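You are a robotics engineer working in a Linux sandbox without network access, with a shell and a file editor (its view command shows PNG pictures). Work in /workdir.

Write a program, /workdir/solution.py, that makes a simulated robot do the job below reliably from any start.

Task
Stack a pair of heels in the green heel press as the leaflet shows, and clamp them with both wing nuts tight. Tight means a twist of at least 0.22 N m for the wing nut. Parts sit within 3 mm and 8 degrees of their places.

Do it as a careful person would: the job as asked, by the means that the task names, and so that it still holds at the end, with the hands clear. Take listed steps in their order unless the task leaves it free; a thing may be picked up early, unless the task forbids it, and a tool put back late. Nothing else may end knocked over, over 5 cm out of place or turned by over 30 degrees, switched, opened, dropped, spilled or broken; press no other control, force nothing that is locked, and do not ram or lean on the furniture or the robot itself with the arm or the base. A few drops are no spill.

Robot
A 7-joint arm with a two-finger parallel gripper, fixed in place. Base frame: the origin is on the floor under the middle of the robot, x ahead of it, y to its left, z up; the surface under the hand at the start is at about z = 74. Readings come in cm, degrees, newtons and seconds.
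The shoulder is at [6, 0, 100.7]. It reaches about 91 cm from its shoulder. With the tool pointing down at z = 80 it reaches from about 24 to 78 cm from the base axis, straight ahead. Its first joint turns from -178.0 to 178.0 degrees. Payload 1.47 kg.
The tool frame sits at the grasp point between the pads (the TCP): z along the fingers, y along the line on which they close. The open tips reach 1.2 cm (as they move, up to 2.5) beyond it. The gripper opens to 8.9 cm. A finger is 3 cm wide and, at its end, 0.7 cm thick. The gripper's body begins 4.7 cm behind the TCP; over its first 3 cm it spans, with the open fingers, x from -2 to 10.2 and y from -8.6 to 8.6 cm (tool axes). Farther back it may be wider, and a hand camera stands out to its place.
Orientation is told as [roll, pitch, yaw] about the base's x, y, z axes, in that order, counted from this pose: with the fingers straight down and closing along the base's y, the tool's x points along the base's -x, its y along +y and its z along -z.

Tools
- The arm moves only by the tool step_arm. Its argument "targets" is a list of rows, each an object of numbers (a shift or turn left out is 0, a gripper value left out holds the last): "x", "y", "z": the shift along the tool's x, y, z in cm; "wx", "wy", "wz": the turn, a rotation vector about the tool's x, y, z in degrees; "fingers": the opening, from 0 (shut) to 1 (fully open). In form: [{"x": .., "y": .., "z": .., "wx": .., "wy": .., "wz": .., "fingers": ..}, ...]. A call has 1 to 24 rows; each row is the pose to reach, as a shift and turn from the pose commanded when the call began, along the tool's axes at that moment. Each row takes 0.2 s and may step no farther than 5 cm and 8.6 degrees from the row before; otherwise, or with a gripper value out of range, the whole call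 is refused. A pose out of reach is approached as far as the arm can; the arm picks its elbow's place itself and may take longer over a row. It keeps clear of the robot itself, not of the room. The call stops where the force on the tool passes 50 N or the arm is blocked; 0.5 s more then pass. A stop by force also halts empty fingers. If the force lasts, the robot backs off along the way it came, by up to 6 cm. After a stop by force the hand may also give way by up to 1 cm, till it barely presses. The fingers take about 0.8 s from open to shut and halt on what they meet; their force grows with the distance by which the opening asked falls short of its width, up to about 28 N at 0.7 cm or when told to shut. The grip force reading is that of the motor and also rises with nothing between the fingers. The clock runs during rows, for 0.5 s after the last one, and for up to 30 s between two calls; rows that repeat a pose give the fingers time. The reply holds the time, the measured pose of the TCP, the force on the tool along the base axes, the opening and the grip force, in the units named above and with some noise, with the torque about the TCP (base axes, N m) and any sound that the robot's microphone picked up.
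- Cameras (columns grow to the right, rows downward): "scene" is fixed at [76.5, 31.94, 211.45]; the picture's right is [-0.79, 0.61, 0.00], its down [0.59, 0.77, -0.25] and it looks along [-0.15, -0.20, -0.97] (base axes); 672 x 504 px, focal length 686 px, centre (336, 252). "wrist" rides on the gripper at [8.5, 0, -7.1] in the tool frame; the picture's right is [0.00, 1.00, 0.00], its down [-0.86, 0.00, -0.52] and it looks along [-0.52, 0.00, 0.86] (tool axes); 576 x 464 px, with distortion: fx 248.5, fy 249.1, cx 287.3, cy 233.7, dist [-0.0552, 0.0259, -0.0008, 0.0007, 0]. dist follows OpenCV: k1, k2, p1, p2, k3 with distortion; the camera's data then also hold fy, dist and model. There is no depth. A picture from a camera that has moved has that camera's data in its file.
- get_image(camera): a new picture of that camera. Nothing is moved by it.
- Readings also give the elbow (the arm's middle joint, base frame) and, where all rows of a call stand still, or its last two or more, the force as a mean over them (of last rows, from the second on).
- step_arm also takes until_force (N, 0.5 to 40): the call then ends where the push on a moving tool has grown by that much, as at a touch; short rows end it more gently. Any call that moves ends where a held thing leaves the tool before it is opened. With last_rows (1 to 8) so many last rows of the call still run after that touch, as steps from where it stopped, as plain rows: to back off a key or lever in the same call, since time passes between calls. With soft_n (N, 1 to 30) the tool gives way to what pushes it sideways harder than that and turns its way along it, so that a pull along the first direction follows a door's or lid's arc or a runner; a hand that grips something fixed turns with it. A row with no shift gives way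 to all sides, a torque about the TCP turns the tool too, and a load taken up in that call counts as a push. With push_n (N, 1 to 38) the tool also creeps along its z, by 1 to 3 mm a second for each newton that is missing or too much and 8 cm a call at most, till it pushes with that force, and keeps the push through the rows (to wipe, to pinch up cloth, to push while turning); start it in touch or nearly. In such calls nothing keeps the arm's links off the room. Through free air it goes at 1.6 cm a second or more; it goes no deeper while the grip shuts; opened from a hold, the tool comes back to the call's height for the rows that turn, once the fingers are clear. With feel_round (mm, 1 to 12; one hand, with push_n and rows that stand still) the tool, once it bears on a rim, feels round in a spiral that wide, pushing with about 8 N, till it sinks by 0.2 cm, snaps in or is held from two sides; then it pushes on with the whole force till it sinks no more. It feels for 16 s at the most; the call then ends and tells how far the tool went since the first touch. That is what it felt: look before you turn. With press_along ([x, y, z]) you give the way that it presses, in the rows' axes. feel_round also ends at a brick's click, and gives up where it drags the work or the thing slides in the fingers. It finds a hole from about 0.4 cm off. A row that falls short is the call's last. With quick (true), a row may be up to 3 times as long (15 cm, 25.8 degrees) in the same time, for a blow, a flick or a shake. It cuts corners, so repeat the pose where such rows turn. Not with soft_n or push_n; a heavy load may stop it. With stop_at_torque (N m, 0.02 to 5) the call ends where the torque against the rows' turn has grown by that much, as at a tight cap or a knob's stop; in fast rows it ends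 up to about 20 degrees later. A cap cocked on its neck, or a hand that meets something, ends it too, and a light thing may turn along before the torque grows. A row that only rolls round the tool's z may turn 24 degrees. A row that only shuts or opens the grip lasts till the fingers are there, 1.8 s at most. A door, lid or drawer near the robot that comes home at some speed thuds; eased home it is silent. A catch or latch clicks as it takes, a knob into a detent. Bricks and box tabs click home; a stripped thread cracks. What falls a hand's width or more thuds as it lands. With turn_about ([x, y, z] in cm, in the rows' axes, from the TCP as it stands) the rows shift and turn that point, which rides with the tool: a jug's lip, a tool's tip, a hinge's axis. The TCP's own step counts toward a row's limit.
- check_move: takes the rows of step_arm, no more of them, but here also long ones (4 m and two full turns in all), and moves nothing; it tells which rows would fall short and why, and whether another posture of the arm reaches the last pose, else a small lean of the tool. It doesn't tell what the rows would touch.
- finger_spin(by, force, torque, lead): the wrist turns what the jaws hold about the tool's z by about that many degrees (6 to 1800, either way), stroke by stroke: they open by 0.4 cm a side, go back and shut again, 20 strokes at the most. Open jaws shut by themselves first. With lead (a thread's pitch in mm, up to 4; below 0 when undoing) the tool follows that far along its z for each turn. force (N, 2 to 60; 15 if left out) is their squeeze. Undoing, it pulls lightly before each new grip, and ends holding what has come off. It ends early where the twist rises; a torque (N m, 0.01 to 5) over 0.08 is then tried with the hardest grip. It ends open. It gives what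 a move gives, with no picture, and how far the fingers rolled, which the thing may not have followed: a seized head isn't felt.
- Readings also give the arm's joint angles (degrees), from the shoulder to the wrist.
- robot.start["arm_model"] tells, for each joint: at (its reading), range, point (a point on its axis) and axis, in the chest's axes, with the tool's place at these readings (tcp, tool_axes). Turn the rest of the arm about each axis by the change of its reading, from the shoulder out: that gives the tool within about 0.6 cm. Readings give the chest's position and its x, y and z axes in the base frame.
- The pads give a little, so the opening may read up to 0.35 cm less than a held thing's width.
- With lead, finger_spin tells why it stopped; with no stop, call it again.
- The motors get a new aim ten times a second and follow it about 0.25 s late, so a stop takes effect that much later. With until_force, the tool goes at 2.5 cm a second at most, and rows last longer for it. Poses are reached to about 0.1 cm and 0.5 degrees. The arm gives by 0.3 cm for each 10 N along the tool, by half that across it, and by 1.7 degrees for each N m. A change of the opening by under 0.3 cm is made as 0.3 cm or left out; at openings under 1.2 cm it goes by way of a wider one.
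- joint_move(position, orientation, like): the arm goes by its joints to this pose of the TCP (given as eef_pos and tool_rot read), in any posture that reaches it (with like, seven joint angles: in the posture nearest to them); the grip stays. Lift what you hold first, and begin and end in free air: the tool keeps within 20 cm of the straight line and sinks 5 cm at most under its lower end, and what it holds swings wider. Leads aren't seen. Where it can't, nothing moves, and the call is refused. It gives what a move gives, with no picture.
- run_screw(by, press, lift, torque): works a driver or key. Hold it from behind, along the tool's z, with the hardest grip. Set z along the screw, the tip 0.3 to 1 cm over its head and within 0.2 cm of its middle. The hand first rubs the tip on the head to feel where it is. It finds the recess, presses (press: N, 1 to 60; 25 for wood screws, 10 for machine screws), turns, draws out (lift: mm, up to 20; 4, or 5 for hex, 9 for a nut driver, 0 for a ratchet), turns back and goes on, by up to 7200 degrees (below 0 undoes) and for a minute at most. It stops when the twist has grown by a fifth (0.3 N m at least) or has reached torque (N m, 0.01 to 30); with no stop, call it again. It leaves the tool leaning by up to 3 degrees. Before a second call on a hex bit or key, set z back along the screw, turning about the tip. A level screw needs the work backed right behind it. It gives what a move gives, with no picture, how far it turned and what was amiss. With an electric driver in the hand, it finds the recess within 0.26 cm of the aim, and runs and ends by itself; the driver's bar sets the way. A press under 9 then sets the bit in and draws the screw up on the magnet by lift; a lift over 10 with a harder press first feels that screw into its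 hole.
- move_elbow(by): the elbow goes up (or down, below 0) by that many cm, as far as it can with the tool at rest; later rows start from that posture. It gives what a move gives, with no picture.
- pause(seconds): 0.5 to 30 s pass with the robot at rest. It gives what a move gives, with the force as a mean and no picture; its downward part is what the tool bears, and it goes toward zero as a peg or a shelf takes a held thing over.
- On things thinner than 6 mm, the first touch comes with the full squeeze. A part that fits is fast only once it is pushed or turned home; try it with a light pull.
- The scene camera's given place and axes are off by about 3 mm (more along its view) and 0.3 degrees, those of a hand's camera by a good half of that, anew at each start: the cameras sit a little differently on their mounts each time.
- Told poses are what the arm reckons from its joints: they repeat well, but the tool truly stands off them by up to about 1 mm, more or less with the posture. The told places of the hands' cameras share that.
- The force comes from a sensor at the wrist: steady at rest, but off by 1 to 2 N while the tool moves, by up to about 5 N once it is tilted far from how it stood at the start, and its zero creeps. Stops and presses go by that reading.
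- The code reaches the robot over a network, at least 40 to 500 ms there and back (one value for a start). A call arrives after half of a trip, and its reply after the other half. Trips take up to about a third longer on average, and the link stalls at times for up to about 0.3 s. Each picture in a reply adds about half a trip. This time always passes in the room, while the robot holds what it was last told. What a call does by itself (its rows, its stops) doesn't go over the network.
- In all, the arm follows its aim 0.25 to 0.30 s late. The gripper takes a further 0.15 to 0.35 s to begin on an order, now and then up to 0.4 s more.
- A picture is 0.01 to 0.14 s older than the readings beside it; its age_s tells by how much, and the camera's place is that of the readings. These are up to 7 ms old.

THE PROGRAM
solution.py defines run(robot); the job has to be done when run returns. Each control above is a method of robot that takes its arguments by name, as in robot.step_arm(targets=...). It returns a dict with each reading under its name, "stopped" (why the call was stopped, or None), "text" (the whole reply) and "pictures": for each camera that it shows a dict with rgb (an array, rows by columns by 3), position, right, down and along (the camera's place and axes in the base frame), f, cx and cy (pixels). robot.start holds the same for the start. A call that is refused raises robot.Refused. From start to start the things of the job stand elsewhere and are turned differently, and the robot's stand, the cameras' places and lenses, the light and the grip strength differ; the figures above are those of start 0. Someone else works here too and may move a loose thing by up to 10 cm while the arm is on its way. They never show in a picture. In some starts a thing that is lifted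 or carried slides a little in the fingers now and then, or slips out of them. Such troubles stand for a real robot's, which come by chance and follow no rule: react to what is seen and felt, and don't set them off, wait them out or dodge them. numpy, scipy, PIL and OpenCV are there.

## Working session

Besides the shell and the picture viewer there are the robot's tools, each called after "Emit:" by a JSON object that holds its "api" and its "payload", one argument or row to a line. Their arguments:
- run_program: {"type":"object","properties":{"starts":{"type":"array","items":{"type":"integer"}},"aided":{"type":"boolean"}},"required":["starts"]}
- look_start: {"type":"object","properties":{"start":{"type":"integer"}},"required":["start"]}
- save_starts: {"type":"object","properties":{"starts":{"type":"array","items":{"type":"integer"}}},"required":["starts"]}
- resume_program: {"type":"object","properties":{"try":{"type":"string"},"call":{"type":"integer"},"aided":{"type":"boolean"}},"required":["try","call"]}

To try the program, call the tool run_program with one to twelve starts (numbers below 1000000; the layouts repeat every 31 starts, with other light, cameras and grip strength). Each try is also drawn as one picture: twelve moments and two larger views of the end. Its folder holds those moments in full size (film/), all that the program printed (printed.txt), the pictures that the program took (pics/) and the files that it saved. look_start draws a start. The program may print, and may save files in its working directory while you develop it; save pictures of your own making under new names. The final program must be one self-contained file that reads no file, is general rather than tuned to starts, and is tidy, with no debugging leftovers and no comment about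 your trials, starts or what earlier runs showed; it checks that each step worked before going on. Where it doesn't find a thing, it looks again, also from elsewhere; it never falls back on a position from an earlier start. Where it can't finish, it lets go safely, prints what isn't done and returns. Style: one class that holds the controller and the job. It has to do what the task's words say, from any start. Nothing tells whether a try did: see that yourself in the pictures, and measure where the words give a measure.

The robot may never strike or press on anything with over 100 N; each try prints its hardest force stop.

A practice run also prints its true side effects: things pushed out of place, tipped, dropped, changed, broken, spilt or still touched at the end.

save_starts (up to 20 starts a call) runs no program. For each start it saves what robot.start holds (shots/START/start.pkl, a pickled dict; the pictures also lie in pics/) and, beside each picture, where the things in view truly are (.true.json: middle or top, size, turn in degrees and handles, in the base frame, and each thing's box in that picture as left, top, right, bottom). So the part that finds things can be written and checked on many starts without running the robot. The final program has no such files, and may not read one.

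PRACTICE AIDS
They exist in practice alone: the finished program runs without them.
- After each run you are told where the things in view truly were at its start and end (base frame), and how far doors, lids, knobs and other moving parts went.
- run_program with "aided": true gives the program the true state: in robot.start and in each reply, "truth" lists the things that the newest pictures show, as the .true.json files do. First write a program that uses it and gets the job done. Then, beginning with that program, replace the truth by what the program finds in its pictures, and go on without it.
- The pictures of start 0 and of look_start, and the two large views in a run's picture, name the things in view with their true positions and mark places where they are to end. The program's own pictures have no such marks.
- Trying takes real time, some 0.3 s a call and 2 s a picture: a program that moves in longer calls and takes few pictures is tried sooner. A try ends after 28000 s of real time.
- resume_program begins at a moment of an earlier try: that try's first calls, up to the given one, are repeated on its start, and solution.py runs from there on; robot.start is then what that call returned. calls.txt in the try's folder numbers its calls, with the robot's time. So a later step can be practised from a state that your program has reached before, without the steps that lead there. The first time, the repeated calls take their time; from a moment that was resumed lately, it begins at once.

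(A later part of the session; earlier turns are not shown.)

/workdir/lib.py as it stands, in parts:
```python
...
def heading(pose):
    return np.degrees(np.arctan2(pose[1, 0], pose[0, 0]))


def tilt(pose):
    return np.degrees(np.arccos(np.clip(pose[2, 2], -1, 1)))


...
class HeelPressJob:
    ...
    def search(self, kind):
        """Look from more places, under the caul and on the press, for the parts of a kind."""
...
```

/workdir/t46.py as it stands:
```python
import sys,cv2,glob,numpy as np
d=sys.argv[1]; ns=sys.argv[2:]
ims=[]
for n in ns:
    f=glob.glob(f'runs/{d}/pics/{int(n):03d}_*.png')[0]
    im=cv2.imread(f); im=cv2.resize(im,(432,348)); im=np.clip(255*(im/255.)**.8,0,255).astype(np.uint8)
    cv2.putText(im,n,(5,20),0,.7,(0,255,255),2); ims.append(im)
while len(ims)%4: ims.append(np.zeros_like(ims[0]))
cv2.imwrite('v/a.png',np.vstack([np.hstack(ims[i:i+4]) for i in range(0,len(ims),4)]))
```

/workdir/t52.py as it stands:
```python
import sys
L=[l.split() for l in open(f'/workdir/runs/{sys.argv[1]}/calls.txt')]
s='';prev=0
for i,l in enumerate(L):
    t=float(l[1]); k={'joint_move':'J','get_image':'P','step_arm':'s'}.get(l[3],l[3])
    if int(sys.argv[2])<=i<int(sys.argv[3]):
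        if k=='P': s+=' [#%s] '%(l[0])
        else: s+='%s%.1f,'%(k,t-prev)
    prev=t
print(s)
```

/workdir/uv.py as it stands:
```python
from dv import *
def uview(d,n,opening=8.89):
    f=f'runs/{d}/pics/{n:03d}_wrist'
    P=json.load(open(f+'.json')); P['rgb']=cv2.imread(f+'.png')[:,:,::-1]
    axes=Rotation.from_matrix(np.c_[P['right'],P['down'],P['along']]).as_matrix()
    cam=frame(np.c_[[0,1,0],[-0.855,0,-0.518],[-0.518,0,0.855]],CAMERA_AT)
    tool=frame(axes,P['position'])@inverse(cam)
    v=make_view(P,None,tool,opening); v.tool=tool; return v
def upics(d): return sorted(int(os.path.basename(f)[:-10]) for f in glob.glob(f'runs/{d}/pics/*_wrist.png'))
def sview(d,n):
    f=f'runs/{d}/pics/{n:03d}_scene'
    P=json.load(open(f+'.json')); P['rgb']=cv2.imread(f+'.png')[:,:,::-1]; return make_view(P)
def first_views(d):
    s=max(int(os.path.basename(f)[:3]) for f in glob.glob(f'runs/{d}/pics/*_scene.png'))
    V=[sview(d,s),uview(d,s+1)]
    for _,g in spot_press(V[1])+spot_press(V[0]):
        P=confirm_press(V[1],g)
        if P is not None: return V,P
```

View /workdir/runs/063_start259/film.png

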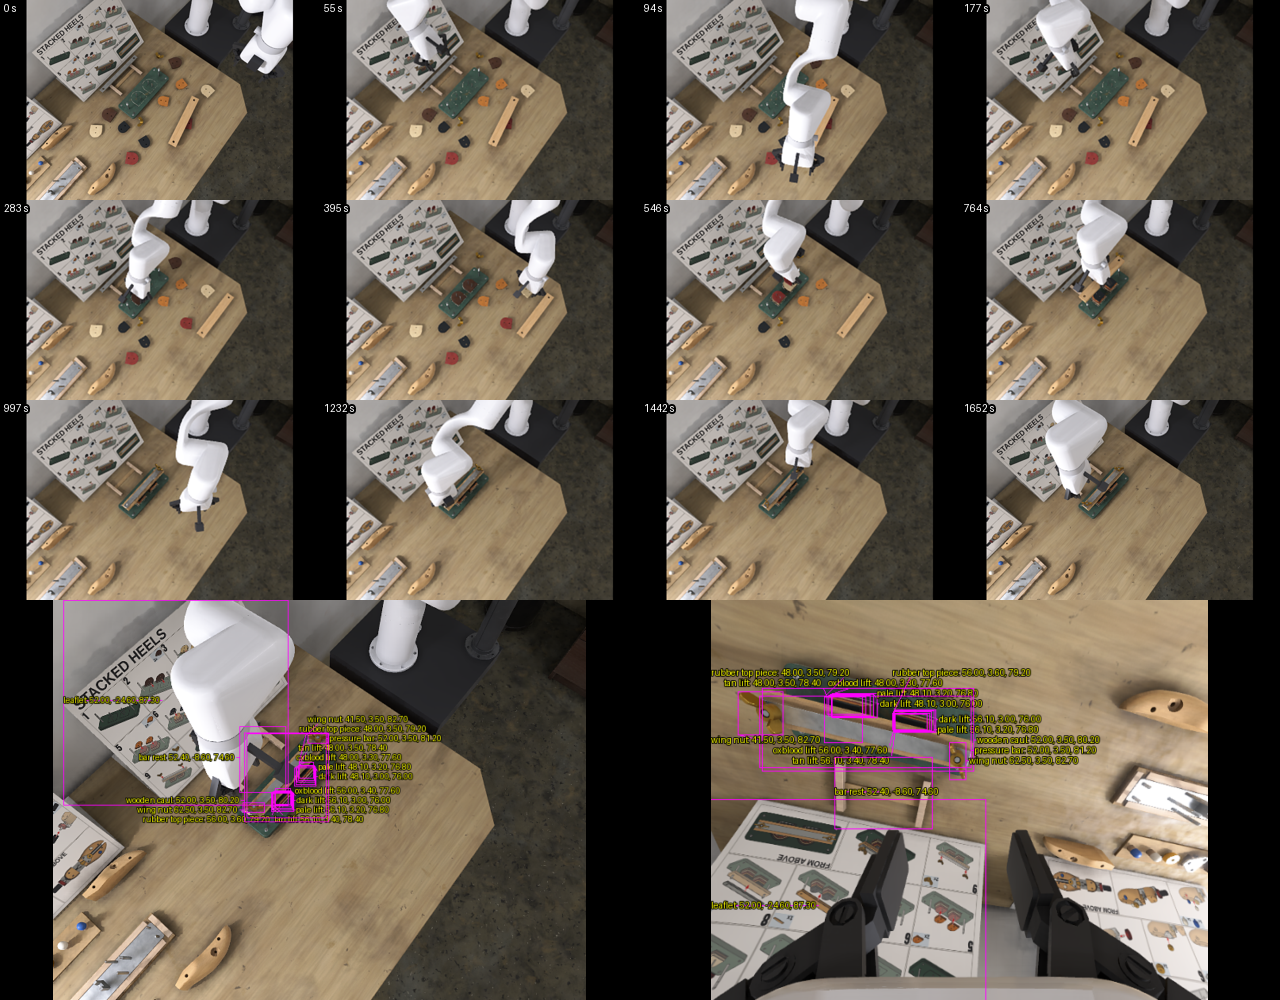

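```bash
cd /workdir && python3 t52.py 063_start259 615 800; cat > t53.py <<'EOF'
from uv import *
import sys
d=sys.argv[1]
calls=[l.split() for l in open(f'runs/{d}/calls.txt')]
P=[int(l[0]) for l in calls if l[3]=='get_image']
files=sorted((int(os.path.basename(f).split('_')[0]),f) for f in glob.glob(f'runs/{d}/pics/*.png') if not os.path.basename(f).startswith('000_'))
print(len(P),len(files))
for c,(n,f) in zip(P,files):
    if 'wrist' in f and int(sys.argv[2])<=c<=int(sys.argv[3]):
        t=uview(d,n).tool; print(c,n,t[:3,3].round(1),'yaw %.0f lean %.0f roll %.0f'%(heading(t),180-tilt(t),np.degrees(np.arcsin(t[2,1]))),end=' | ')
EOF
python3 t53.py 063_start259 405 560; echo; python3 t53.py 054_start241 360 560; sed -n 1,205p src/e_grasps.py
```

```text
s4.0,s2.6,s2.6,s1.3,s2.0,s5.2,s1.6,s2.7,s1.2,s1.9,s5.2,s3.0,s2.7,s1.2,s1.9,s6.0,s2.5,s2.6,s1.3,s2.0,s6.1,s2.4,s2.7,s1.2,s2.0,s5.7,s2.0,s2.7,s1.2,s1.6,s6.1,s1.6,s2.7,s1.2,s2.0,s5.7,s2.2,s2.6,s1.3,s1.8,s4.8,s2.5,s2.7,s1.2,s1.6,s3.3,s3.2,s2.0,s1.7,s1.4,s1.1,J2.4,s3.3,s1.2,s1.8,s3.7,s3.3,s2.1,s1.6,s1.0,s1.3,s1.8,s5.7,s3.2,s9.1,s1.1,s1.6,s1.5,s1.0,J2.2,s3.2,s1.2,s2.3,s1.2,s6.6,s1.4,s7.0,s1.2,s1.6,s1.1,s1.2,s2.0,s1.2,s5.4,s5.8,s5.5,s1.7,s6.3,s2.2,s1.4,s1.0,J2.1,s3.3,s1.2,s1.8,s1.3,s6.2,s5.5,s1.8,s6.7,s1.6,s2.6,s1.3,s1.8,s2.2,s3.1,s2.1,s1.4,s1.0,J2.0,s3.2,s1.3,s2.0,s2.2,s2.1,s2.2,s1.0,s1.3,s1.8,s1.8,s2.4,s2.2,s1.4,s1.1,J2.0,s3.3,s1.2,s2.0,s2.3,s2.8,s2.6,s3.1,
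130 130
405 452 [40.7 20.1 83.5] yaw -167 lean 63 roll -1 | 408 455 [38.8 20.1 83.5] yaw 164 lean 2 roll -0 | 410 457 [39.6 19.9 83.9] yaw 104 lean 1 roll -0 | 418 465 [39.6 19.9 81.4] yaw 105 lean 2 roll -0 | 421 468 [41.2  3.6 86.4] yaw 160 lean 2 roll -2 | 423 470 [41.4  3.5 86.4] yaw 161 lean 3 roll -2 | 433 481 [63.5 10.2 83.4] yaw -86 lean 1 roll 0 | 435 483 [63.4 11.3 84. ] yaw -56 lean 10 roll 0 | 443 491 [63.4 11.2 81.5] yaw -57 lean 10 roll 0 | 450 499 [47.4 22.7 83.9] yaw -61 lean 10 roll 0 | 452 501 [47.6 21.7 83.1] yaw -61 lean 1 roll 0 | 458 507 [47.6 21.7 83.1] yaw -61 lean 1 roll -0 | 468 517 [47.4 22.5 86. ] yaw -61 lean 1 roll 0 | 471 520 [45.3 19.  91.3] yaw -111 lean 1 roll 0 | 474 523 [50.  20.1 91.3] yaw -45 lean 1 roll 0 | 477 527 [50.1 26.4 91.3] yaw 45 lean 1 roll -0 | 480 530 [43.8 26.5 91.3] yaw 134 lean 1 roll 0 | 482 532 [47.4 22.2 83.2] yaw 122 lean 1 roll 0 | 488 538 [48.3 20.7 83.2] yaw -57 lean 1 roll 0 | 490 540 [48.2 21.5 83.7] yaw 32 lean 1 roll -0 | 498 548 [48.2 21.4 81.2] yaw 33 lean 1 roll 0 | 504 555 [47.1 22.5 84.1] yaw 62 lean 2 roll -0 | 506 557 [46.8 23.2 83.1] yaw 120 lean 1 roll -0 | 508 559 [48.9 21.6 83.7] yaw 150 lean 63 roll -0 | 516 567 [48.9 21.5 81.1] yaw 150 lean 63 roll -0 | 525 576 [50.9 18.4 83.8] yaw 150 lean 40 roll -0 | 527 578 [51.6 17.9 83.5] yaw 150 lean 1 roll -0 | 529 580 [52.2 17.5 83.9] yaw 60 lean 1 roll 0 | 537 589 [52.2 17.5 81.4] yaw 60 lean 1 roll -0 | 540 592 [62.2  3.5 86.5] yaw 158 lean 2 roll 0 | 542 594 [62.5  3.5 86.4] yaw 159 lean 3 roll -2 | 
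126 126
362 406 [ 53.8 -42.3  83.3] yaw 39 lean 1 roll -0 | 364 408 [ 51.7 -43.1  84. ] yaw 9 lean 55 roll 0 | 372 417 [ 51.7 -43.   81.2] yaw 9 lean 55 roll -0 | 379 424 [ 46.7 -30.9  83.8] yaw -29 lean 37 roll -1 | 381 426 [ 46.  -29.9  83.5] yaw 0 lean 1 roll -0 | 383 428 [ 45.  -30.   83.9] yaw -120 lean 1 roll -0 | 393 439 [ 45.1 -29.9  86.3] yaw -120 lean 1 roll 0 | 396 442 [ 40.6 -30.2  91.3] yaw -177 lean 1 roll 0 | 399 445 [ 43.4 -34.   91.3] yaw -112 lean 1 roll 0 | 402 448 [ 48.1 -33.2  91.3] yaw -47 lean 1 roll 0 | 405 451 [ 48.3 -26.7  91.3] yaw 43 lean 1 roll -0 | 407 453 [75.5  6.  83.2] yaw 41 lean 1 roll -0 | 409 455 [74.7  5.7 83.6] yaw 12 lean 1 roll -0 | 417 464 [74.7  5.6 81.1] yaw 12 lean 1 roll -0 | 424 471 [62.6  5.8 83.4] yaw -106 lean 63 roll -0 | 427 474 [61.8  4.4 83.4] yaw -135 lean 1 roll 0 | 429 476 [62.5  5.  83.8] yaw -16 lean 1 roll -0 | 437 485 [62.5  4.9 81.2] yaw -15 lean 1 roll -0 | 440 488 [61.4 -7.4 86.3] yaw 147 lean 1 roll 0 | 442 490 [61.5 -7.4 86.3] yaw 148 lean 2 roll 0 | 452 500 [ 43.3 -29.4  83.1] yaw -62 lean 1 roll 0 | 458 507 [ 42.1 -28.6  83. ] yaw 178 lean 1 roll 0 | 460 509 [ 43.  -28.4  83.6] yaw -122 lean 1 roll 0 | 468 517 [ 42.9 -28.5  81.2] yaw -122 lean 1 roll -0 | 474 523 [ 45.4 -27.2  84.2] yaw -56 lean 4 roll 0 | 476 525 [ 44.9 -28.   83. ] yaw -117 lean 1 roll 0 | 479 529 [ 43.7 -28.3  83.6] yaw 33 lean 63 roll -0 | 489 539 [ 43.7 -28.3  85.9] yaw 34 lean 63 roll 0 | 492 542 [ 43.5 -30.5  91.2] yaw -125 lean 1 roll 0 | 495 545 [ 46.4 -31.3  91.3] yaw -85 lean 1 roll -0 | 498 548 [ 50.5 -26.4  91.3] yaw 5 lean 1 roll -0 | 501 551 [ 45.9 -25.3  91.9] yaw 95 lean 12 roll 0 | 503 553 [ 45.1 -26.8  83. ] yaw 66 lean 1 roll -0 | 505 556 [ 44.9 -27.6  83.6] yaw -53 lean 1 roll -0 | 513 564 [ 44.9 -27.6  81.1] yaw -53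 lean 1 roll 0 | 519 570 [ 45.2 -27.5  83.6] yaw -31 lean 2 roll -1 | 521 572 [ 45.  -28.4  83.1] yaw -90 lean 1 roll -0 | 524 575 [ 44.2 -29.1  83.6] yaw 59 lean 63 roll -0 | 532 583 [ 44.2 -29.2  81. ] yaw 59 lean 63 roll -0 | 541 593 [ 45.8 -25.8  83.8] yaw 60 lean 39 roll 0 | 543 595 [ 45.6 -26.9  83.4] yaw 29 lean 1 roll 0 | 545 597 [ 44.9 -27.3  83.8] yaw -31 lean 1 roll 0 | 553 605 [ 44.9 -27.3  81.3] yaw -31 lean 2 roll -0 | 556 608 [ 61.6 -28.3  86.3] yaw 128 lean 1 roll -0 | 558 610 [ 61.5 -28.3  86.3] yaw 133 lean 2 roll -1 | # ----------------------------------------------------------------------------- grasps

HOVER = 7.0
TIP_GAP = 0.08
OUT_LEAN, BACK_LEAN, SELF_RIGHTING = 63, 32, 28
FREE_RUNNING, SNUG, TIGHT = 0.09, 0.2, 0.42
LEAD_IN, SEATED, ROUND_THE_WINGS = 0.33, 0.07, 5.8
FIRST_TURN, WING_PLAY = 255, 10
SEARCH_OFFSETS = np.r_[[[0, 0]], circle((0, 0), 0.16, 6), circle((0, 0), 0.3, 9)]


def solids_of(kind, pose):
    return [solid(carry(pose, piece)) for piece in MODELS[kind].pieces]


def pinch(base, yaw, lean, roll, span, low, cost, final=False):
    """A grasp round the origin of `base`, with the lowest point of the pads `low` above it.

    `span` is the part's width between the pads at their first touch.
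    A `final` grasp is one that is good enough to mount the part with.
    """
    tip = tip_reach(span)
    tool = hand(yaw, lean) @ turn(X, roll) @ shift(PAD_HALF * np.clip(lean / 36, -1, 1), 0, -tip)
    pads = box((-PAD_HALF, PAD_HALF), (-span / 2 - 0.72, span / 2 + 0.72), (tip,))
    tool = base @ raised(tool, low - carry(tool, pads)[:, 2].min())
    return SimpleNamespace(tool=tool, span=span, final=final,
                           cost=cost + 0.25 * abs(lean) + 0.5 * abs(roll))


def biting(grasps, points):
    """The grasps whose pads reach well down over the places at which they first touch a part."""
    kept = []
    for grasp in grasps:
        x, y, z = carry(inverse(grasp.tool), points).T
        depth = tip_reach(grasp.span) - z
        y, depth = (values[(abs(x) < PAD_HALF) & (depth > 0)] for values in (y, depth))
        bite = min(depth[side > side.max() - 0.04].max() for side in (y, -y)) if len(y) else 0
        grasp.cost += 40 * max(0, 0.48 - bite) + 25 * (0.72 - min(bite, 1.3))
        kept += [grasp] * bool(bite > 0.22)
    return kept


def layer_grasps(kind, pose, low):
    """Across a heel layer from breast to back, from side to side or from a corner."""
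    model = MODELS[kind]
    rim = model.top[:, :2]
    back_centre = np.array([0, BREAST_Y + model.length - model.width / 2])
    ways = [((0, 0), 90, 0), ((0, 0.2), 0, 3)]
    for corner in model.outline[:2]:
        towards = back_centre - corner
        ways.append((back_centre, np.degrees(np.arctan2(towards[1], towards[0])), 8))
    grasps = []
    for (through, way, cost), skew in product(ways, (0, -10, 10, -20, 20)):
        if abs(skew) > 10 and cost < 8:
            continue
        base = shift(*through) @ turn(Z, way + skew)
        local = carry(inverse(base), level(rim, 0))
        touched = local[abs(local[:, 1]) < PAD_HALF + 0.3, 0]
        base = pose @ base @ shift((touched.max() + touched.min()) / 2)
        for yaw, lean in product((-90, 90), (0, 12, 25, 36, 48) if abs(skew) <= 10 else (0,)):
            grasps.append(pinch(base, yaw, lean, 0, np.ptp(touched), low,
                                cost + 0.6 * abs(skew), way == 90 and lean <= 12))
    return biting(grasps, carry(pose, model.top[:, :3]))


def bar_grasps(kind, pose, low):
    """Across the caul or the bar, best a little off its middle, so that one hole stays in view."""
    model = MODELS[kind]
    grasps = []
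    for yaw, along, lean, roll in product((0, 180), range(-8, 9, 2), (0, 12, 25, 36),
                                          (0, -6, 6, -12, 12, -20, 20)):
        deeper = 0.32 - 0.4 * model.thickness + 0.85 * (model.width + 0.72) * np.radians(abs(roll))
        grasps.append(pinch(pose @ turn(Z, yaw) @ shift(along), 0, lean, roll, model.width,
                            min(low - deeper, 0.3),
                            2.5 * abs(along - 2) + 0.7 * abs(roll) + 20 * (low - TIP_GAP),
                            abs(along) < 5))
    return grasps


def is_rolled(pose):
    """Whether a nut lies with one wing up and the other on the bench."""
    return abs(pose[2, 0]) > 0.15


def nut_grasps(pose, low):
    """By the hub if it stands; if it lies, by the wing tips, so that it can be stood up."""
    if tilt(pose) < 45:
        return [pinch(pose, yaw + skew, lean, 0, WING_SPAN if yaw % 180 else 2 * HUB_RADIUS,
                      low if yaw % 180 or lean else 0.3, 0.6 * abs(skew) + yaw % 180 / 20,
                      not (yaw % 180 or lean or skew))
                for yaw, skew, lean in product((0, 90, 180, 270), (0, -12, 12), (0, 15, 30, 45))]
    under = under_nut(pose)
    grasps = [pinch(under, yaw + skew, lean, 0, 2.3 + 0.04 * abs(skew), low, 15 + 0.6 * abs(skew))
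              for yaw, skew, lean in product((0, 180), (0, -12, 12), (0, 15, 30, 45))
              if tilt(pose) < 160]
    if not is_rolled(pose):
        ways = [(90, lean, 0.45) for lean in (OUT_LEAN, 55, 45, 32, 15, 0)]
        ways += [(-90, -10, -0.2), (-90, 0, -0.15)] + [(-90, lean, 0.45) for lean in (15, 30, 45)]
        for yaw, lean, back in ways:
            left = max(tilt(pose) - (lean + BACK_LEAN if yaw > 0 else OUT_LEAN - lean), 0)
            grasps.append(pinch(under @ shift(y=-back), yaw, lean, 0, WING_SPAN, low,
                                0.8 * min(left, 30) - 0.25 * abs(lean), left < SELF_RIGHTING))
    return grasps


def makeshift_grasps(kind, pose, low):
    """From any side and on any bit of a part, for where there is little room."""
    points = carry(pose, MODELS[kind].skin)
    under = shift(*points.mean(0)[:2], points[:, 2].min())
    grasps = []
    for yaw, lean, roll, back in product(range(0, 360, 15), range(-45, 61, 15), (0, -8, 8),
                                         (0, 1, 2, -1, -2)):
        base = under @ turn(Z, yaw) @ shift(back)
        local = carry(inverse(pinch(base, 0, lean, 0, 3, low, 0).tool), points)
        local = local[(abs(local[:, 0]) < PAD_HALF) & (local[:, 2] < tip_reach(3))]
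        if len(local) < 6:
            continue
        left, right = local[local[:, 1].argsort()[[0, -1]]]
        span, middle = right[1] - left[1], (right[1] + left[1]) / 2
        if 0.75 < span < FULL_OPENING - 1 and span * abs(roll) < 26:
            slant = np.hypot(*(right - left)[::2]) / span
            grasps.append(pinch(base @ shift(y=-middle), 0, lean, roll, span, low,
                                25 + 8 * abs(back) + 35 * slant))
    return grasps if kind == NUT else biting(grasps, points)


def ways_to_rest(kind):
    """How a part may be set down on a place: its pose when let go, its pose at rest, a cost."""
    ways = [(UPRIGHT, UPRIGHT, 0)]
    if kind == NUT:
        for side, rock in product((-1, 1), (8, 16, 22, SELF_RIGHTING)):
            rim = shift(y=-side * HUB_RADIUS)
            ways.append((rim @ turn(X, side * rock) @ inverse(rim), UPRIGHT, 3 * rock))
        return ways + [(rest @ turn(Z, half), rest, 500)
                       for rest, half in product((ON_ITS_SIDE, WINGS_DOWN), (0, 180))]
    for way, rock in product(range(0, 360, 45 if kind in LAYERS else 180), (10, 20, 35, 50, 65)):
        rocked = turn(Z, way) @ turn(X, rock) @ turn(Z, -way)
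        ways.append((raised(rocked, -heights(kind, rocked).min()), UPRIGHT, 100 + 5 * rock))
    return ways


def releases(kind, grip, opening):
    """Ways to lay a gripped part down properly: a cost, the tool's pose and the part's rest."""
    ways = []
    for release, rest, cost in ways_to_rest(kind):
        tool = release @ inverse(grip)
        drop = max(0, 0.05 - carry(tool, finger_probes(opening))[:, 2].min())
        if tool[2, 2] < -0.4 and drop < (0.7 if kind == NUT else 1.2):
            ways.append((cost + 60 * drop, raised(tool, drop), rest))
    return sorted(ways, key=lambda way: way[0])[:None if kind == NUT else 3]


def release_as_held(kind, grip, opening):
    """The way to put a part down with the hand upright, however it sits in the fingers."""
    points = np.r_[finger_probes(opening), carry(grip, MODELS[kind].skin)]
    tool = shift(*-(TOOL_DOWN @ grip)[:2, 3], points[:, 2].max()) @ TOOL_DOWN
    return 0, tool, tool @ grip


def grasps_for(kind, pose, low=TIP_GAP):
    if kind == NUT:
        return nut_grasps(pose, low)
    return (layer_grasps if kind in LAYERS else bar_grasps)(kind, pose, low)


def finger_gap(tool, opening, obstacles):
    return gaps(carry(tool, finger_probes(opening)), obstacles).min()


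def tip_height(tool, opening):
    """How far the fingertips are above the bench."""
    return carry(tool, finger_probes(opening))[:, 2].min() - BENCH_Z


def arm_gap(joints, obstacles):
    balls = arm_balls(joints)
    return (np.minimum(gaps(balls[:, :3], obstacles), balls[:, 2] - BENCH_Z) - balls[:, 3]).min()


def working_posture(tool, obstacles, hover=HOVER):
    """A posture for a tool pose that is clear of everything and can be come down to, or None."""
    above = posture(raised(tool, hover))
    joints = None if above is None else posture(tool, above)
    if joints is None or abs(joints - above)[1::2].max() > 30 or strain(joints) > 90:
        return None
    return joints if min(arm_gap(joints, obstacles), arm_gap(above, obstacles)) > 0.3 else None


def bearing(pose):
    """The direction in which a place lies from the shoulder."""
    x, y, _ = pose[:3, 3] - SHOULDER
    return np.degrees(np.arctan2(y, x))


def on_stud(stud, roll, height=0.0):
    """The tool pose that holds a nut on a stud by its hub, the wrist rolled clockwise by `roll`."""
    above = BAR_TOP - STUD_TOP + 0.45 + height + tip_reach(2 * HUB_RADIUS)
    return shift(*carry(stud, (0, 0, above))) @ hand(bearing(stud) - roll)


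def entry_height(kind, seat, press):
    """How far above its seat a part meets the tips of its pins or studs."""
    return press[2, 3] + (PIN_TOP if kind in LAYERS else STUD_TOP) - seat[2, 3]
```

```bash
cd /workdir && cmp solution.py final_058.py && cat > solution.py <<'EOF'
def run(robot):
    print(robot.start["stopped"], robot.start["text"][:300])
    robot.pause(seconds=0.5)
EOF
```

```text
(no output)
```

Emit:
{"api": "resume_program", "payload": {
  "try": "063_start259",
  "call": 748
}}

```text
refused: call: 1 to 747 in that try
```

Emit:
{"api": "resume_program", "payload": {
  "try": "063_start259",
  "call": 747
}}

```text
start 259: the program ran to its end; ended at 1622 s after 1 calls; force stops 1, the hardest at 50 N; side effects: none; picture: runs/064_start259/film.png
truly, at the start (base frame, cm): dark lift middle [70.1, -2.2, 74.4], turned -172.0 degrees; dark lift middle [30.2, 4.9, 74.4], turned 60.0 degrees; pale lift middle [32.8, 25.1, 74.4], turned 173.0 degrees; pale lift middle [79.1, -1.1, 74.4], turned -53.0 degrees; oxblood lift middle [51.4, 27.0, 74.4], turned -150.0 degrees; oxblood lift middle [77.7, 18.7, 74.4], turned 32.0 degrees; tan lift middle [49.7, 12.7, 74.4], turned -152.0 degrees; tan lift middle [38.1, 14.0, 74.4], turned -107.0 degrees; rubber top piece middle [70.4, 7.0, 74.4], turned -96.0 degrees; rubber top piece middle [69.3, 18.5, 74.4], turned -18.0 degrees; wooden caul middle [51.3, 25.8, 75.4], turned -168.0 degrees; pressure bar middle [52.4, -11.9, 75.6], turned 180.0 degrees; wing nut middle [63.7, 11.2, 74.8], turned 34.0 degrees; wing nut middle [32.6, -3.7, 74.8], turned -80.0 degrees
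truly, at the end (base frame, cm): dark lift middle [56.1, 3.0, 76.0], turned 180.0 degrees; dark lift middle [48.1, 3.0, 76.0], turned -180.0 degrees; pale lift middle [56.1, 3.2, 76.8], turned 180.0 degrees; pale lift middle [48.1, 3.2, 76.8], turned -180.0 degrees; oxblood lift middle [56.0, 3.4, 77.6], turned 180.0 degrees; oxblood lift middle [48.0, 3.3, 77.6], turned -180.0 degrees; tan lift middle [48.1, 3.5, 78.4], turned -180.0 degrees; tan lift middle [56.0, 3.4, 78.4], turned 180.0 degrees; rubber top piece middle [56.0, 3.6, 79.2], turned 180.0 degrees; rubber top piece middle [48.0, 3.5, 79.2], turned 180.0 degrees; wooden caul middle [52.0, 3.4, 80.2], turned 0.0 degrees; pressure bar middle [51.9, 3.4, 81.2], turned 180.0 degrees; wing nut middle [47.5, 23.0, 74.8], turned 60.0 degrees; wing nut middle [41.5, 3.5, 82.6], turned 74.0 degrees; bar rest middle [52.4, -8.6, 74.6], turned 180.0 degrees; leaflet middle [52.0, -24.6, 87.3], turned 180.0 degrees
None time: 1620.4
eef_pos: [62.55, 3.64, 99.86]
tool_rot: [0.2, -0.1, -80.9]
wrist_force: [0.1, -0.2, 0.0]
wrist_torque: [0.04, 0.04, 0.05]
grip_width: 5.8
finger_force: 0.0
joint angles: [3.5, 17.8, 0.2, 89.0, -0.1, 73.0, -95.3]
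elbow: [19.89, 0.89, 126.99]
joints allow a turn about the tool's z of: [28
```

Emit:
{"api": "resume_program", "payload": {
  "try": "063_start259",
  "call": 468
}}

```text
start 259: the program ran to its end; ended at 983 s after 1 calls; force stops 1, the hardest at 50 N; side effects: none; picture: runs/065_start259/film.png
truly, at the start (base frame, cm): dark lift middle [70.1, -2.2, 74.4], turned -172.0 degrees; dark lift middle [30.2, 4.9, 74.4], turned 60.0 degrees; pale lift middle [32.8, 25.1, 74.4], turned 173.0 degrees; pale lift middle [79.1, -1.1, 74.4], turned -53.0 degrees; oxblood lift middle [51.4, 27.0, 74.4], turned -150.0 degrees; oxblood lift middle [77.7, 18.7, 74.4], turned 32.0 degrees; tan lift middle [49.7, 12.7, 74.4], turned -152.0 degrees; tan lift middle [38.1, 14.0, 74.4], turned -107.0 degrees; rubber top piece middle [70.4, 7.0, 74.4], turned -96.0 degrees; rubber top piece middle [69.3, 18.5, 74.4], turned -18.0 degrees; wooden caul middle [51.3, 25.8, 75.4], turned -168.0 degrees; pressure bar middle [52.4, -11.9, 75.6], turned 180.0 degrees; wing nut middle [63.7, 11.2, 74.8], turned 34.0 degrees; wing nut middle [32.6, -3.7, 74.8], turned -80.0 degrees
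truly, at the end (base frame, cm): dark lift middle [56.1, 3.0, 76.0], turned 180.0 degrees; dark lift middle [48.1, 3.0, 76.0], turned -180.0 degrees; pale lift middle [56.1, 3.2, 76.8], turned 180.0 degrees; pale lift middle [48.1, 3.2, 76.8], turned -180.0 degrees; oxblood lift middle [56.0, 3.4, 77.6], turned 180.0 degrees; oxblood lift middle [48.0, 3.3, 77.6], turned -180.0 degrees; tan lift middle [48.0, 3.5, 78.4], turned -180.0 degrees; tan lift middle [56.1, 3.4, 78.4], turned -180.0 degrees; rubber top piece middle [56.0, 3.6, 79.2], turned -180.0 degrees; rubber top piece middle [48.0, 3.5, 79.2], turned 180.0 degrees; wooden caul middle [52.0, 3.5, 80.2], turned 0.0 degrees; pressure bar middle [52.0, 3.5, 81.2], turned -180.0 degrees; wing nut middle [48.5, 21.3, 74.8], turned 50.0 degrees; wing nut middle [41.5, 3.5, 83.4], turned 84.0 degrees; bar rest middle [52.4, -8.6, 74.6], turned 180.0 degrees
None taken
```

```bash
cd /workdir && cp final_058.py solution.py && uptime && python3 t46.py 063_start259 491 499 501 507 517 520 532 538 && grep -n "def tip_reach" -A22 src/a_geometry.py; python3 t53.py 063_start259 84 135
```

```text
 19:57:10 up 20:14,  0 users,  load average: 0.00, 0.00, 0.00
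210:def tip_reach(opening):
211-    """How far the fingertips stand beyond the TCP: they swing forward as they close."""
212-    return np.sqrt(5.5 ** 2 - (opening / 2 - 0.9) ** 2) - 2.934
213-
214-
215-def finger_pieces(opening):
216-    """Convex pieces of both fingers and their links, in the tool frame."""
217-    tip, pad = tip_reach(opening), opening / 2
218-    pieces = [
219-        box((-PAD_HALF, PAD_HALF), (pad, pad + 0.72), (tip - 3.9, tip)),
220-        box((-1.1, 1.1), (pad + 0.3, pad + 1.42), (tip - 4.5, tip - 1.25)),
221-        np.r_[box((-1.2, 1.2), (pad + 0.3, pad + 1.5), (tip - 3.3,)),
222-              box((-1.2, 1.2), (pad + 1.0, pad + 3.7), (tip - 5.6, tip - 7.0))],
223-        np.r_[box((-1.9, 1.9), (pad + 0.35, pad + 1.85), (tip - 3.9, tip - 4.9)),
224-              box((-1.9, 1.9), (1.2, 3.2), (-7.6,))],
225-        np.r_[box((-1.2, 1.2), (pad + 2.0, pad + 4.1), (tip - 6.2,)),
226-              box((-1.2, 1.2), (3.0, 5.8), (-8.6,))],
227-    ]
228-    return pieces + [piece * (1, -1, 1) for piece in pieces]
229-
230-
231-def finger_probes(opening):
232-    """Points on the fingers that stand for them when clearance is checked."""
130 130
84 106 [41.9 34.9 83.9] yaw 0 lean 2 roll -0 | 86 108 [48.  24.  90.5] yaw 30 lean 31 roll -0 | 88 110 [70.  -2.1 83.6] yaw 9 lean 12 roll -0 | 96 119 [69.8 -2.3 81.1] yaw 9 lean 12 roll -0 | 101 125 [55.8  3.  83.2] yaw 1 lean 11 roll -0 | 108 133 [55.8  2.9 85.1] yaw 0 lean 11 roll 0 | 111 136 [29.8  4.9 83.2] yaw -118 lean 1 roll -0 | 120 146 [30.   5.  81.5] yaw -120 lean 1 roll 0 | 123 150 [30.1  0.2 91.3] yaw -95 lean 1 roll -0 | 126 153 [33.   1.  91.3] yaw -55 lean 1 roll 0 | 129 156 [34.2  7.2 91.3] yaw 35 lean 1 roll -0 | 132 160 [28.   8.3 91.3] yaw 125 lean 1 roll -0 | 134 162 [25.5 -0.7 83.5] yaw -113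 lean 12 roll 0 | 
```

View /workdir/v/a.png

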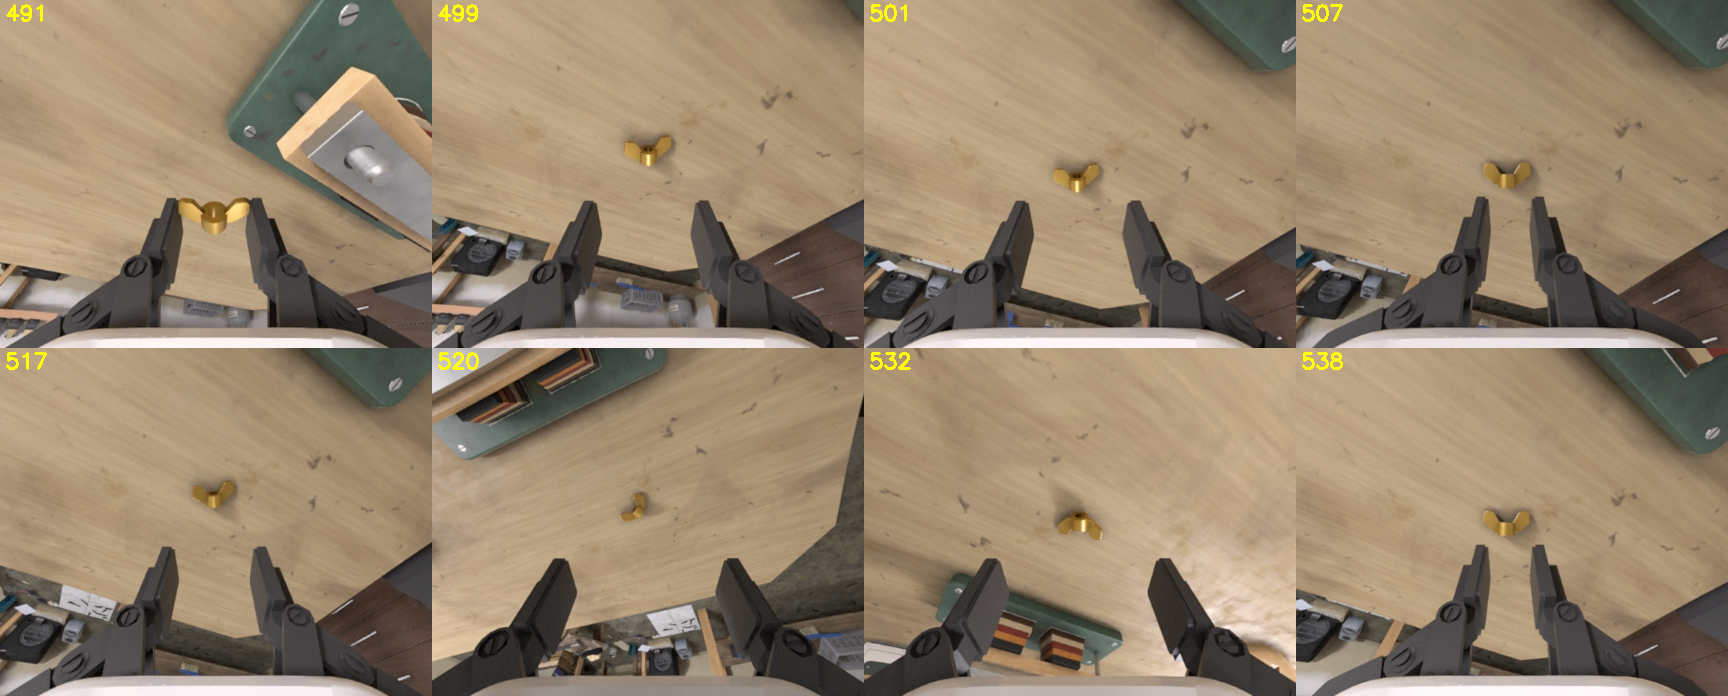

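```bash
cd /workdir && python3 - <<'EOF'
import re,glob,numpy as np,collections
why=collections.Counter(); big=[]; feels=[]
for f in sorted(glob.glob('runs/0[3-6]*/log.txt')):
    T=open(f).read().split('\n'); pt=0
    for i,l in enumerate(T):
        m=re.search(r'#(\d+) (\w+) .* t(\d+) .* F\[(.*?)\] T\[(.*?)\] w[\d.]+ ?(.*)',l)
        if not m: continue
        F=np.linalg.norm(eval(m[4])); w=re.sub(r'[\d.]+','N',m[6].split(' q [')[0])[:60]; why[w]+=1
        if F>20 or 'limit' in m[6] or 'passed' in m[6]: big.append((f[5:17],l.strip()[:260]))
        if 'feel_round' in l: feels.append((f[5:17],int(m[3])-pt,F))
        pt=int(m[3])
for w,c in why.most_common(20): print(c,repr(w))
print(len(big))
for b in big[-14:]: print(b)
L=[x for x in feels if x[1]>11]; print(len(feels),len(L),[(a[4:],b,round(c)) for a,b,c in L][-30:])
EOF
```

```text
34092 ''
2803 'stopped in row N: the force on the tool changed by as much a'
932 'stopped in row N: the torque grew by the amount asked; the c'
293 'stopped in row N: it sank and bears again, or is held from t'
33 'stopped in row N: the held thing left the tool; the commande'
32 'the held thing left the tool; the commanded pose is now the '
0
359 121 [('start237', 12, 1), ('start237', 19, 9), ('start241', 18, 7), ('start241', 12, 1), ('start246', 19, 8), ('start246', 17, 1), ('start246', 17, 6), ('start247', 20, 8), ('start247', 15, 1), ('start247', 12, 1), ('start247', 12, 1), ('start248', 19, 1), ('start248', 22, 7), ('start248', 13, 1), ('start248', 18, 7), ('start249', 13, 1), ('start250', 19, 15), ('start251', 22, 11), ('start251', 20, 9), ('start251', 12, 2), ('start251', 16, 1), ('start252', 15, 1), ('start254', 13, 1), ('start254', 12, 1), ('start265', 13, 1), ('start268', 19, 8), ('start268', 17, 9), ('start268', 13, 0), ('start272',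 20, 9), ('start272', 12, 1)]
```

```bash
cd /workdir && cat > solution.py <<'EOF'
def show(n, r):
    print(n, r["eef_pos"], r["wrist_force"], r["grip_width"], (r["stopped"] or "")[:160])
def run(robot):
    show("463", robot.start)
    show("close", robot.step_arm(targets=[{"fingers": 0}]))
    r = robot.step_arm(targets=[{"z": -1.125 * k} for k in (1, 2, 3, 4)])
    show("rise", r)
    show("open", robot.step_arm(targets=[{"fingers": 0.55}]))
    show("rise", robot.step_arm(targets=[{"z": -1.25 * k} for k in (1, 2, 3, 4)]))
EOF
```

```text
(no output)
```

Emit:
{"api": "resume_program", "payload": {
  "try": "063_start259",
  "call": 463
}}

```text
start 259: the program ran to its end; ended at 981 s after 4 calls; force stops 1, the hardest at 50 N; side effects: none; picture: runs/066_start259/film.png
truly, at the start (base frame, cm): dark lift middle [70.1, -2.2, 74.4], turned -172.0 degrees; dark lift middle [30.2, 4.9, 74.4], turned 60.0 degrees; pale lift middle [32.8, 25.1, 74.4], turned 173.0 degrees; pale lift middle [79.1, -1.1, 74.4], turned -53.0 degrees; oxblood lift middle [51.4, 27.0, 74.4], turned -150.0 degrees; oxblood lift middle [77.7, 18.7, 74.4], turned 32.0 degrees; tan lift middle [49.7, 12.7, 74.4], turned -152.0 degrees; tan lift middle [38.1, 14.0, 74.4], turned -107.0 degrees; rubber top piece middle [70.4, 7.0, 74.4], turned -96.0 degrees; rubber top piece middle [69.3, 18.5, 74.4], turned -18.0 degrees; wooden caul middle [51.3, 25.8, 75.4], turned -168.0 degrees; pressure bar middle [52.4, -11.9, 75.6], turned 180.0 degrees; wing nut middle [63.7, 11.2, 74.8], turned 34.0 degrees; wing nut middle [32.6, -3.7, 74.8], turned -80.0 degrees
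truly, at the end (base frame, cm): dark lift middle [56.1, 3.0, 76.0], turned 180.0 degrees; dark lift middle [48.1, 3.0, 76.0], turned -180.0 degrees; pale lift middle [56.1, 3.2, 76.8], turned 180.0 degrees; pale lift middle [48.1, 3.2, 76.8], turned -180.0 degrees; oxblood lift middle [56.0, 3.4, 77.6], turned 180.0 degrees; oxblood lift middle [48.0, 3.3, 77.6], turned -180.0 degrees; tan lift middle [48.0, 3.5, 78.4], turned -180.0 degrees; tan lift middle [56.1, 3.4, 78.4], turned -180.0 degrees; rubber top piece middle [56.0, 3.6, 79.2], turned -180.0 degrees; rubber top piece middle [48.0, 3.5, 79.2], turned 180.0 degrees; wooden caul middle [52.0, 3.5, 80.2], turned 0.0 degrees; pressure bar middle [52.0, 3.5, 81.2], turned -180.0 degrees; wing nut middle [48.5, 21.3, 74.8], turned 50.0 degrees; wing nut middle [41.5, 3.5, 83.4], turned 84.0 degrees; bar rest middle [52.4, -8.6, 74.6], turned 180.0 degrees
463 [47.45, 22.56, 76.47] [-0.4, -0.1, 0.2] 5.88 
close [47.47, 22.56, 76.49] [-0.2, 0.1, 0.3] 4.36 
rise [47.44, 22.6, 81.03] [-0.2, 0.1, 0.5] 3.24 stopped in row 4: the held thing left the tool; the commanded pose is now the measured one
open [47.43, 22.6, 81.02] [0.0, 0.2, 0.3] 4.92 
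rise [47.49, 22.53, 86.01] [-0.1, 0.2, 0.3] 4.92
```

```bash
cd /workdir && cp final_058.py solution.py
```

```text
(no output)
```

```bash
cd /workdir && python3 t53.py 063_start259 60 406 | sed 's/roll -\?0 //g'; cat > solution.py <<'EOF'
def run(robot):
    r = robot.start
    print(r["eef_pos"], r["wrist_force"], r["grip_width"], (r["stopped"] or "")[:160])
    robot.pause(seconds=0.5)
EOF
```

```text
130 130
60 78 [ 48.5 -11.4  91.2] yaw -144 lean 1 | 63 81 [ 53.  -13.2  91.3] yaw -79 lean 1 | 66 85 [56.5 -9.9 91.4] yaw -14 lean 1 | 69 88 [53.2 -4.5 91.3] yaw 76 lean 1 | 71 91 [53.  26.1 84.7] yaw 12 lean 2 roll -1 | 78 99 [53.1 26.1 82.2] yaw 12 lean 1 | 84 106 [41.9 34.9 83.9] yaw 0 lean 2 | 86 108 [48.  24.  90.5] yaw 30 lean 31 | 88 110 [70.  -2.1 83.6] yaw 9 lean 12 | 96 119 [69.8 -2.3 81.1] yaw 9 lean 12 | 101 125 [55.8  3.  83.2] yaw 1 lean 11 | 108 133 [55.8  2.9 85.1] yaw 0 lean 11 | 111 136 [29.8  4.9 83.2] yaw -118 lean 1 | 120 146 [30.   5.  81.5] yaw -120 lean 1 | 123 150 [30.1  0.2 91.3] yaw -95 lean 1 | 126 153 [33.   1.  91.3] yaw -55 lean 1 | 129 156 [34.2  7.2 91.3] yaw 35 lean 1 | 132 160 [28.   8.3 91.3] yaw 125 lean 1 | 134 162 [25.5 -0.7 83.5] yaw -113 lean 12 | 142 171 [25.4 -0.5 81.1] yaw -114 lean 12 | 147 176 [47.8  3.  83.1] yaw 1 lean 12 roll 1 | 149 178 [48.1  3.1 83. ] yaw 1 lean 11 roll 1 | 156 186 [48.1  3.1 85.2] yaw 0 lean 11 roll 1 | 158 188 [32.6 25.1 83.4] yaw -7 lean 1 | 166 197 [32.5 25.1 80.8] yaw -7 lean 1 | 170 201 [55.7  3.2 82.8] yaw -0 lean 2 roll 1 | 177 209 [55.7  3.2 85.7] yaw -0 lean 2 roll 1 | 180 212 [79.  -1.2 83.7] yaw -52 lean 12 | 188 221 [78.8 -1.2 81.1] yaw -52 lean 12 | 192 225 [47.6  3.  83.1] yaw -179 lean 11 | 194 227 [47.9  3.2 83.1] yaw -180 lean 11 | 201 235 [47.9  3.1 86. ] yaw -180 lean 11 | 203 237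 [51.4 26.9 83.4] yaw 30 lean 1 | 211 245 [51.2 26.9 80.9] yaw 30 lean 1 | 215 250 [55.8  3.2 82.9] yaw -0 lean 2 | 222 258 [55.7  3.4 86.6] yaw -0 lean 1 | 225 261 [77.6 18.7 83.7] yaw 32 lean 12 | 233 269 [77.4 18.7 81.1] yaw 32 lean 12 | 237 274 [47.6  3.3 83.2] yaw 180 lean 11 | 239 276 [48.   3.3 83.1] yaw 179 lean 11 | 246 283 [47.9  3.3 86.9] yaw 179 lean 11 roll -1 | 249 286 [37.9 13.9 83.5] yaw 73 lean 1 | 257 295 [37.9 13.9 81. ] yaw 73 lean 2 | 261 299 [55.8  3.3 83. ] yaw -0 lean 2 | 263 301 [55.6  3.4 82.9] yaw -0 lean 3 | 270 308 [55.6  3.4 87.5] yaw -0 lean 4 | 272 310 [49.5 12.8 83.4] yaw 38 lean 1 | 280 319 [49.4 12.7 81.2] yaw 38 lean 12 | 284 323 [47.8  3.4 83.1] yaw 10 lean 11 roll -1 | 291 331 [47.8  3.5 87.6] yaw 10 lean 12 | 293 333 [70.1  7.1 83.5] yaw 85 lean 1 | 301 341 [70.1  6.9 81. ] yaw 85 lean 1 | 306 346 [55.8  3.4 83. ] yaw 0 lean 2 | 313 354 [55.8  3.6 88.3] yaw 0 lean 2 | 316 357 [54.3  6.1 90.7] yaw 120 lean 1 | 318 359 [69.  18.5 83.5] yaw 162 lean 1 | 326 367 [69.1 18.4 81. ] yaw 162 lean 1 | 329 371 [47.8  3.4 83. ] yaw 0 lean 2 | 331 373 [48.1  3.5 82.9] yaw -0 lean 2 | 338 380 [48.   3.6 88.2] yaw 0 lean 2 | 340 382 [37.8 35.  83.8] yaw -180 lean 1 | 348 390 [37.9 34.9 81.3] yaw 180 lean 1 | 352 395 [53.8  3.4 86.4] yaw -0 lean 1 | 354 397 [54.1  3.5 86.6] yaw 0 lean 2 | 361 404 [54.1  3.4 89.7] yaw 0 lean 3 | 363 406 [ 54.2 -12.   85. ] yaw -0 lean 1 | 370 413 [ 56.2 -12.   82.5] yaw -0 lean 1 | 374 417 [55.8  3.4 86.1] yaw 0 lean 1 | 381 425 [55.9  3.5 90.5] yaw 0 lean 2 | 383 427 [33.2 -3.6 83.3] yaw 10 lean 1 | 385 429 [32.5 -3.7 83.7] yaw -170 lean 1 | 393 437 [32.5 -3.7 81.2] yaw -170 lean 1 | 405 452 [40.7 20.1 83.5] yaw -167 lean 63 roll -1 | 
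```

Emit:
{"api": "resume_program", "payload": {
  "try": "063_start259",
  "call": 381
}}

```text
start 259: the program ran to its end; ended at 818 s after 1 calls; force stops 1, the hardest at 50 N; side effects: none; picture: runs/067_start259/film.png
truly, at the start (base frame, cm): dark lift middle [70.1, -2.2, 74.4], turned -172.0 degrees; dark lift middle [30.2, 4.9, 74.4], turned 60.0 degrees; pale lift middle [32.8, 25.1, 74.4], turned 173.0 degrees; pale lift middle [79.1, -1.1, 74.4], turned -53.0 degrees; oxblood lift middle [51.4, 27.0, 74.4], turned -150.0 degrees; oxblood lift middle [77.7, 18.7, 74.4], turned 32.0 degrees; tan lift middle [49.7, 12.7, 74.4], turned -152.0 degrees; tan lift middle [38.1, 14.0, 74.4], turned -107.0 degrees; rubber top piece middle [70.4, 7.0, 74.4], turned -96.0 degrees; rubber top piece middle [69.3, 18.5, 74.4], turned -18.0 degrees; wooden caul middle [51.3, 25.8, 75.4], turned -168.0 degrees; pressure bar middle [52.4, -11.9, 75.6], turned 180.0 degrees; wing nut middle [63.7, 11.2, 74.8], turned 34.0 degrees; wing nut middle [32.6, -3.7, 74.8], turned -80.0 degrees
truly, at the end (base frame, cm): dark lift middle [56.1, 3.0, 76.0], turned 180.0 degrees; dark lift middle [48.1, 3.0, 76.0], turned -180.0 degrees; pale lift middle [56.1, 3.2, 76.8], turned 180.0 degrees; pale lift middle [48.1, 3.2, 76.8], turned -180.0 degrees; oxblood lift middle [56.0, 3.4, 77.6], turned 180.0 degrees; oxblood lift middle [48.0, 3.3, 77.6], turned -180.0 degrees; tan lift middle [48.0, 3.5, 78.4], turned -180.0 degrees; tan lift middle [56.1, 3.4, 78.4], turned -180.0 degrees; rubber top piece middle [56.0, 3.6, 79.2], turned -180.0 degrees; rubber top piece middle [48.0, 3.5, 79.2], turned 180.0 degrees; wooden caul middle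 [52.0, 3.5, 80.2], turned 0.0 degrees; pressure bar middle [52.0, 3.5, 81.2], turned -180.0 degrees; wing nut middle [63.7, 11.2, 74.8], turned 34.0 degrees; wing nut middle [32.6, -3.7, 74.8], turned -80.0 degrees; bar rest middle [52.4, -8.6, 74.6], turned 180.0 degrees; leaflet middle [52.0, -24.6, 87.3], turned 180.0 degrees
[56.04, 3.57, 90.5] [-0.3, -0.1, 0.2] 3.28
```

```bash
cd /workdir && sed -n '101,108p;215,219p;284,289p' runs/063_start259/calls.txt | tr '\n' ';'; cat > solution.py <<'EOF'
def run(robot):
    print(robot.start["text"][:900])
    robot.pause(seconds=0.5)
EOF
```

```text
101 258.5 s get_image;102 259.9 s step_arm;103 262.8 s step_arm;104 283.1 s step_arm;105 285.3 s step_arm;106 286.7 s step_arm;107 288.8 s step_arm;108 289.1 s get_image;215 493.7 s get_image;216 495.1 s step_arm;217 498.3 s step_arm;218 512.2 s step_arm;219 514.2 s step_arm;284 627.1 s get_image;285 628.6 s step_arm;286 631.4 s step_arm;287 650.2 s step_arm;288 652.3 s step_arm;289 653.8 s step_arm;
```

Emit:
{"api": "resume_program", "payload": {
  "try": "063_start259",
  "call": 104
}}

```text
start 259: the program ran to its end; ended at 285 s after 1 calls; force stops 0; side effects: hp lift0a is still touched; picture: runs/068_start259/film.png
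truly, at the start (base frame, cm): dark lift middle [70.1, -2.2, 74.4], turned -172.0 degrees; dark lift middle [30.2, 4.9, 74.4], turned 60.0 degrees; pale lift middle [32.8, 25.1, 74.4], turned 173.0 degrees; pale lift middle [79.1, -1.1, 74.4], turned -53.0 degrees; oxblood lift middle [51.4, 27.0, 74.4], turned -150.0 degrees; oxblood lift middle [77.7, 18.7, 74.4], turned 32.0 degrees; tan lift middle [49.7, 12.7, 74.4], turned -152.0 degrees; tan lift middle [38.1, 14.0, 74.4], turned -107.0 degrees; rubber top piece middle [70.4, 7.0, 74.4], turned -96.0 degrees; rubber top piece middle [69.3, 18.5, 74.4], turned -18.0 degrees; wooden caul middle [51.3, 25.8, 75.4], turned -168.0 degrees; pressure bar middle [52.4, -11.9, 75.6], turned 180.0 degrees; wing nut middle [63.7, 11.2, 74.8], turned 34.0 degrees; wing nut middle [32.6, -3.7, 74.8], turned -80.0 degrees
truly, at the end (base frame, cm): dark lift middle [56.0, 3.0, 76.0], turned 180.0 degrees; dark lift middle [30.2, 4.9, 74.4], turned 60.0 degrees; pale lift middle [32.8, 25.1, 74.4], turned 173.0 degrees; pale lift middle [79.1, -1.1, 74.4], turned -53.0 degrees; oxblood lift middle [51.4, 27.0, 74.4], turned -150.0 degrees; oxblood lift middle [77.7, 18.7, 74.4], turned 32.0 degrees; tan lift middle [49.7, 12.7, 74.4], turned -152.0 degrees; tan lift middle [38.1, 14.0, 74.4], turned -107.0 degrees; rubber top piece middle [70.4, 7.0, 74.4], turned -96.0 degrees; rubber top piece middle [69.3, 18.5, 74.4], turned -18.0 degrees; wooden caul middle [40.1, 35.0, 74.6], turned 180.0 degrees; pressure bar middle [52.4, -11.9, 75.6], turned 180.0 degrees; wing nut middle [63.7, 11.2, 74.8], turned 34.0 degrees; bar rest middle [52.4, -8.6, 74.6], turned 180.0 degrees; leaflet middle [52.0, -24.6, 87.3],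 turned 180.0 degrees; right toe half middle [90.9, 15.8, 76.2], turned 180.0 degrees
time: 283.1
eef_pos: [55.87, 2.97, 78.18]
tool_rot: [0.0, 11.3, -179.8]
wrist_force: [-3.2, -0.1, 9.9]
mean force: [0.32, -0.23, 5.03]
wrist_torque: [-0.05, 0.03, -0.01]
grip_width: 5.8
finger_force: 27.4
joint angles: [8.1, 18.2, -4.3, 132.4, 1.9, 18.2, 2.2]
elbow: [20.11, 1.6, 126.9]
joints allow a turn about the tool's z of: [220.0, -220.0]
the tool went since the first touch: [-0.06, -0.04, -0.07]
chest position: [-0.02, 0.0, 100.69]
chest axes: [[1.0, 0.0, 0.0003], [0.0, 1.0, 0.0], [-0.0003, 0.0, 1.0]]
```

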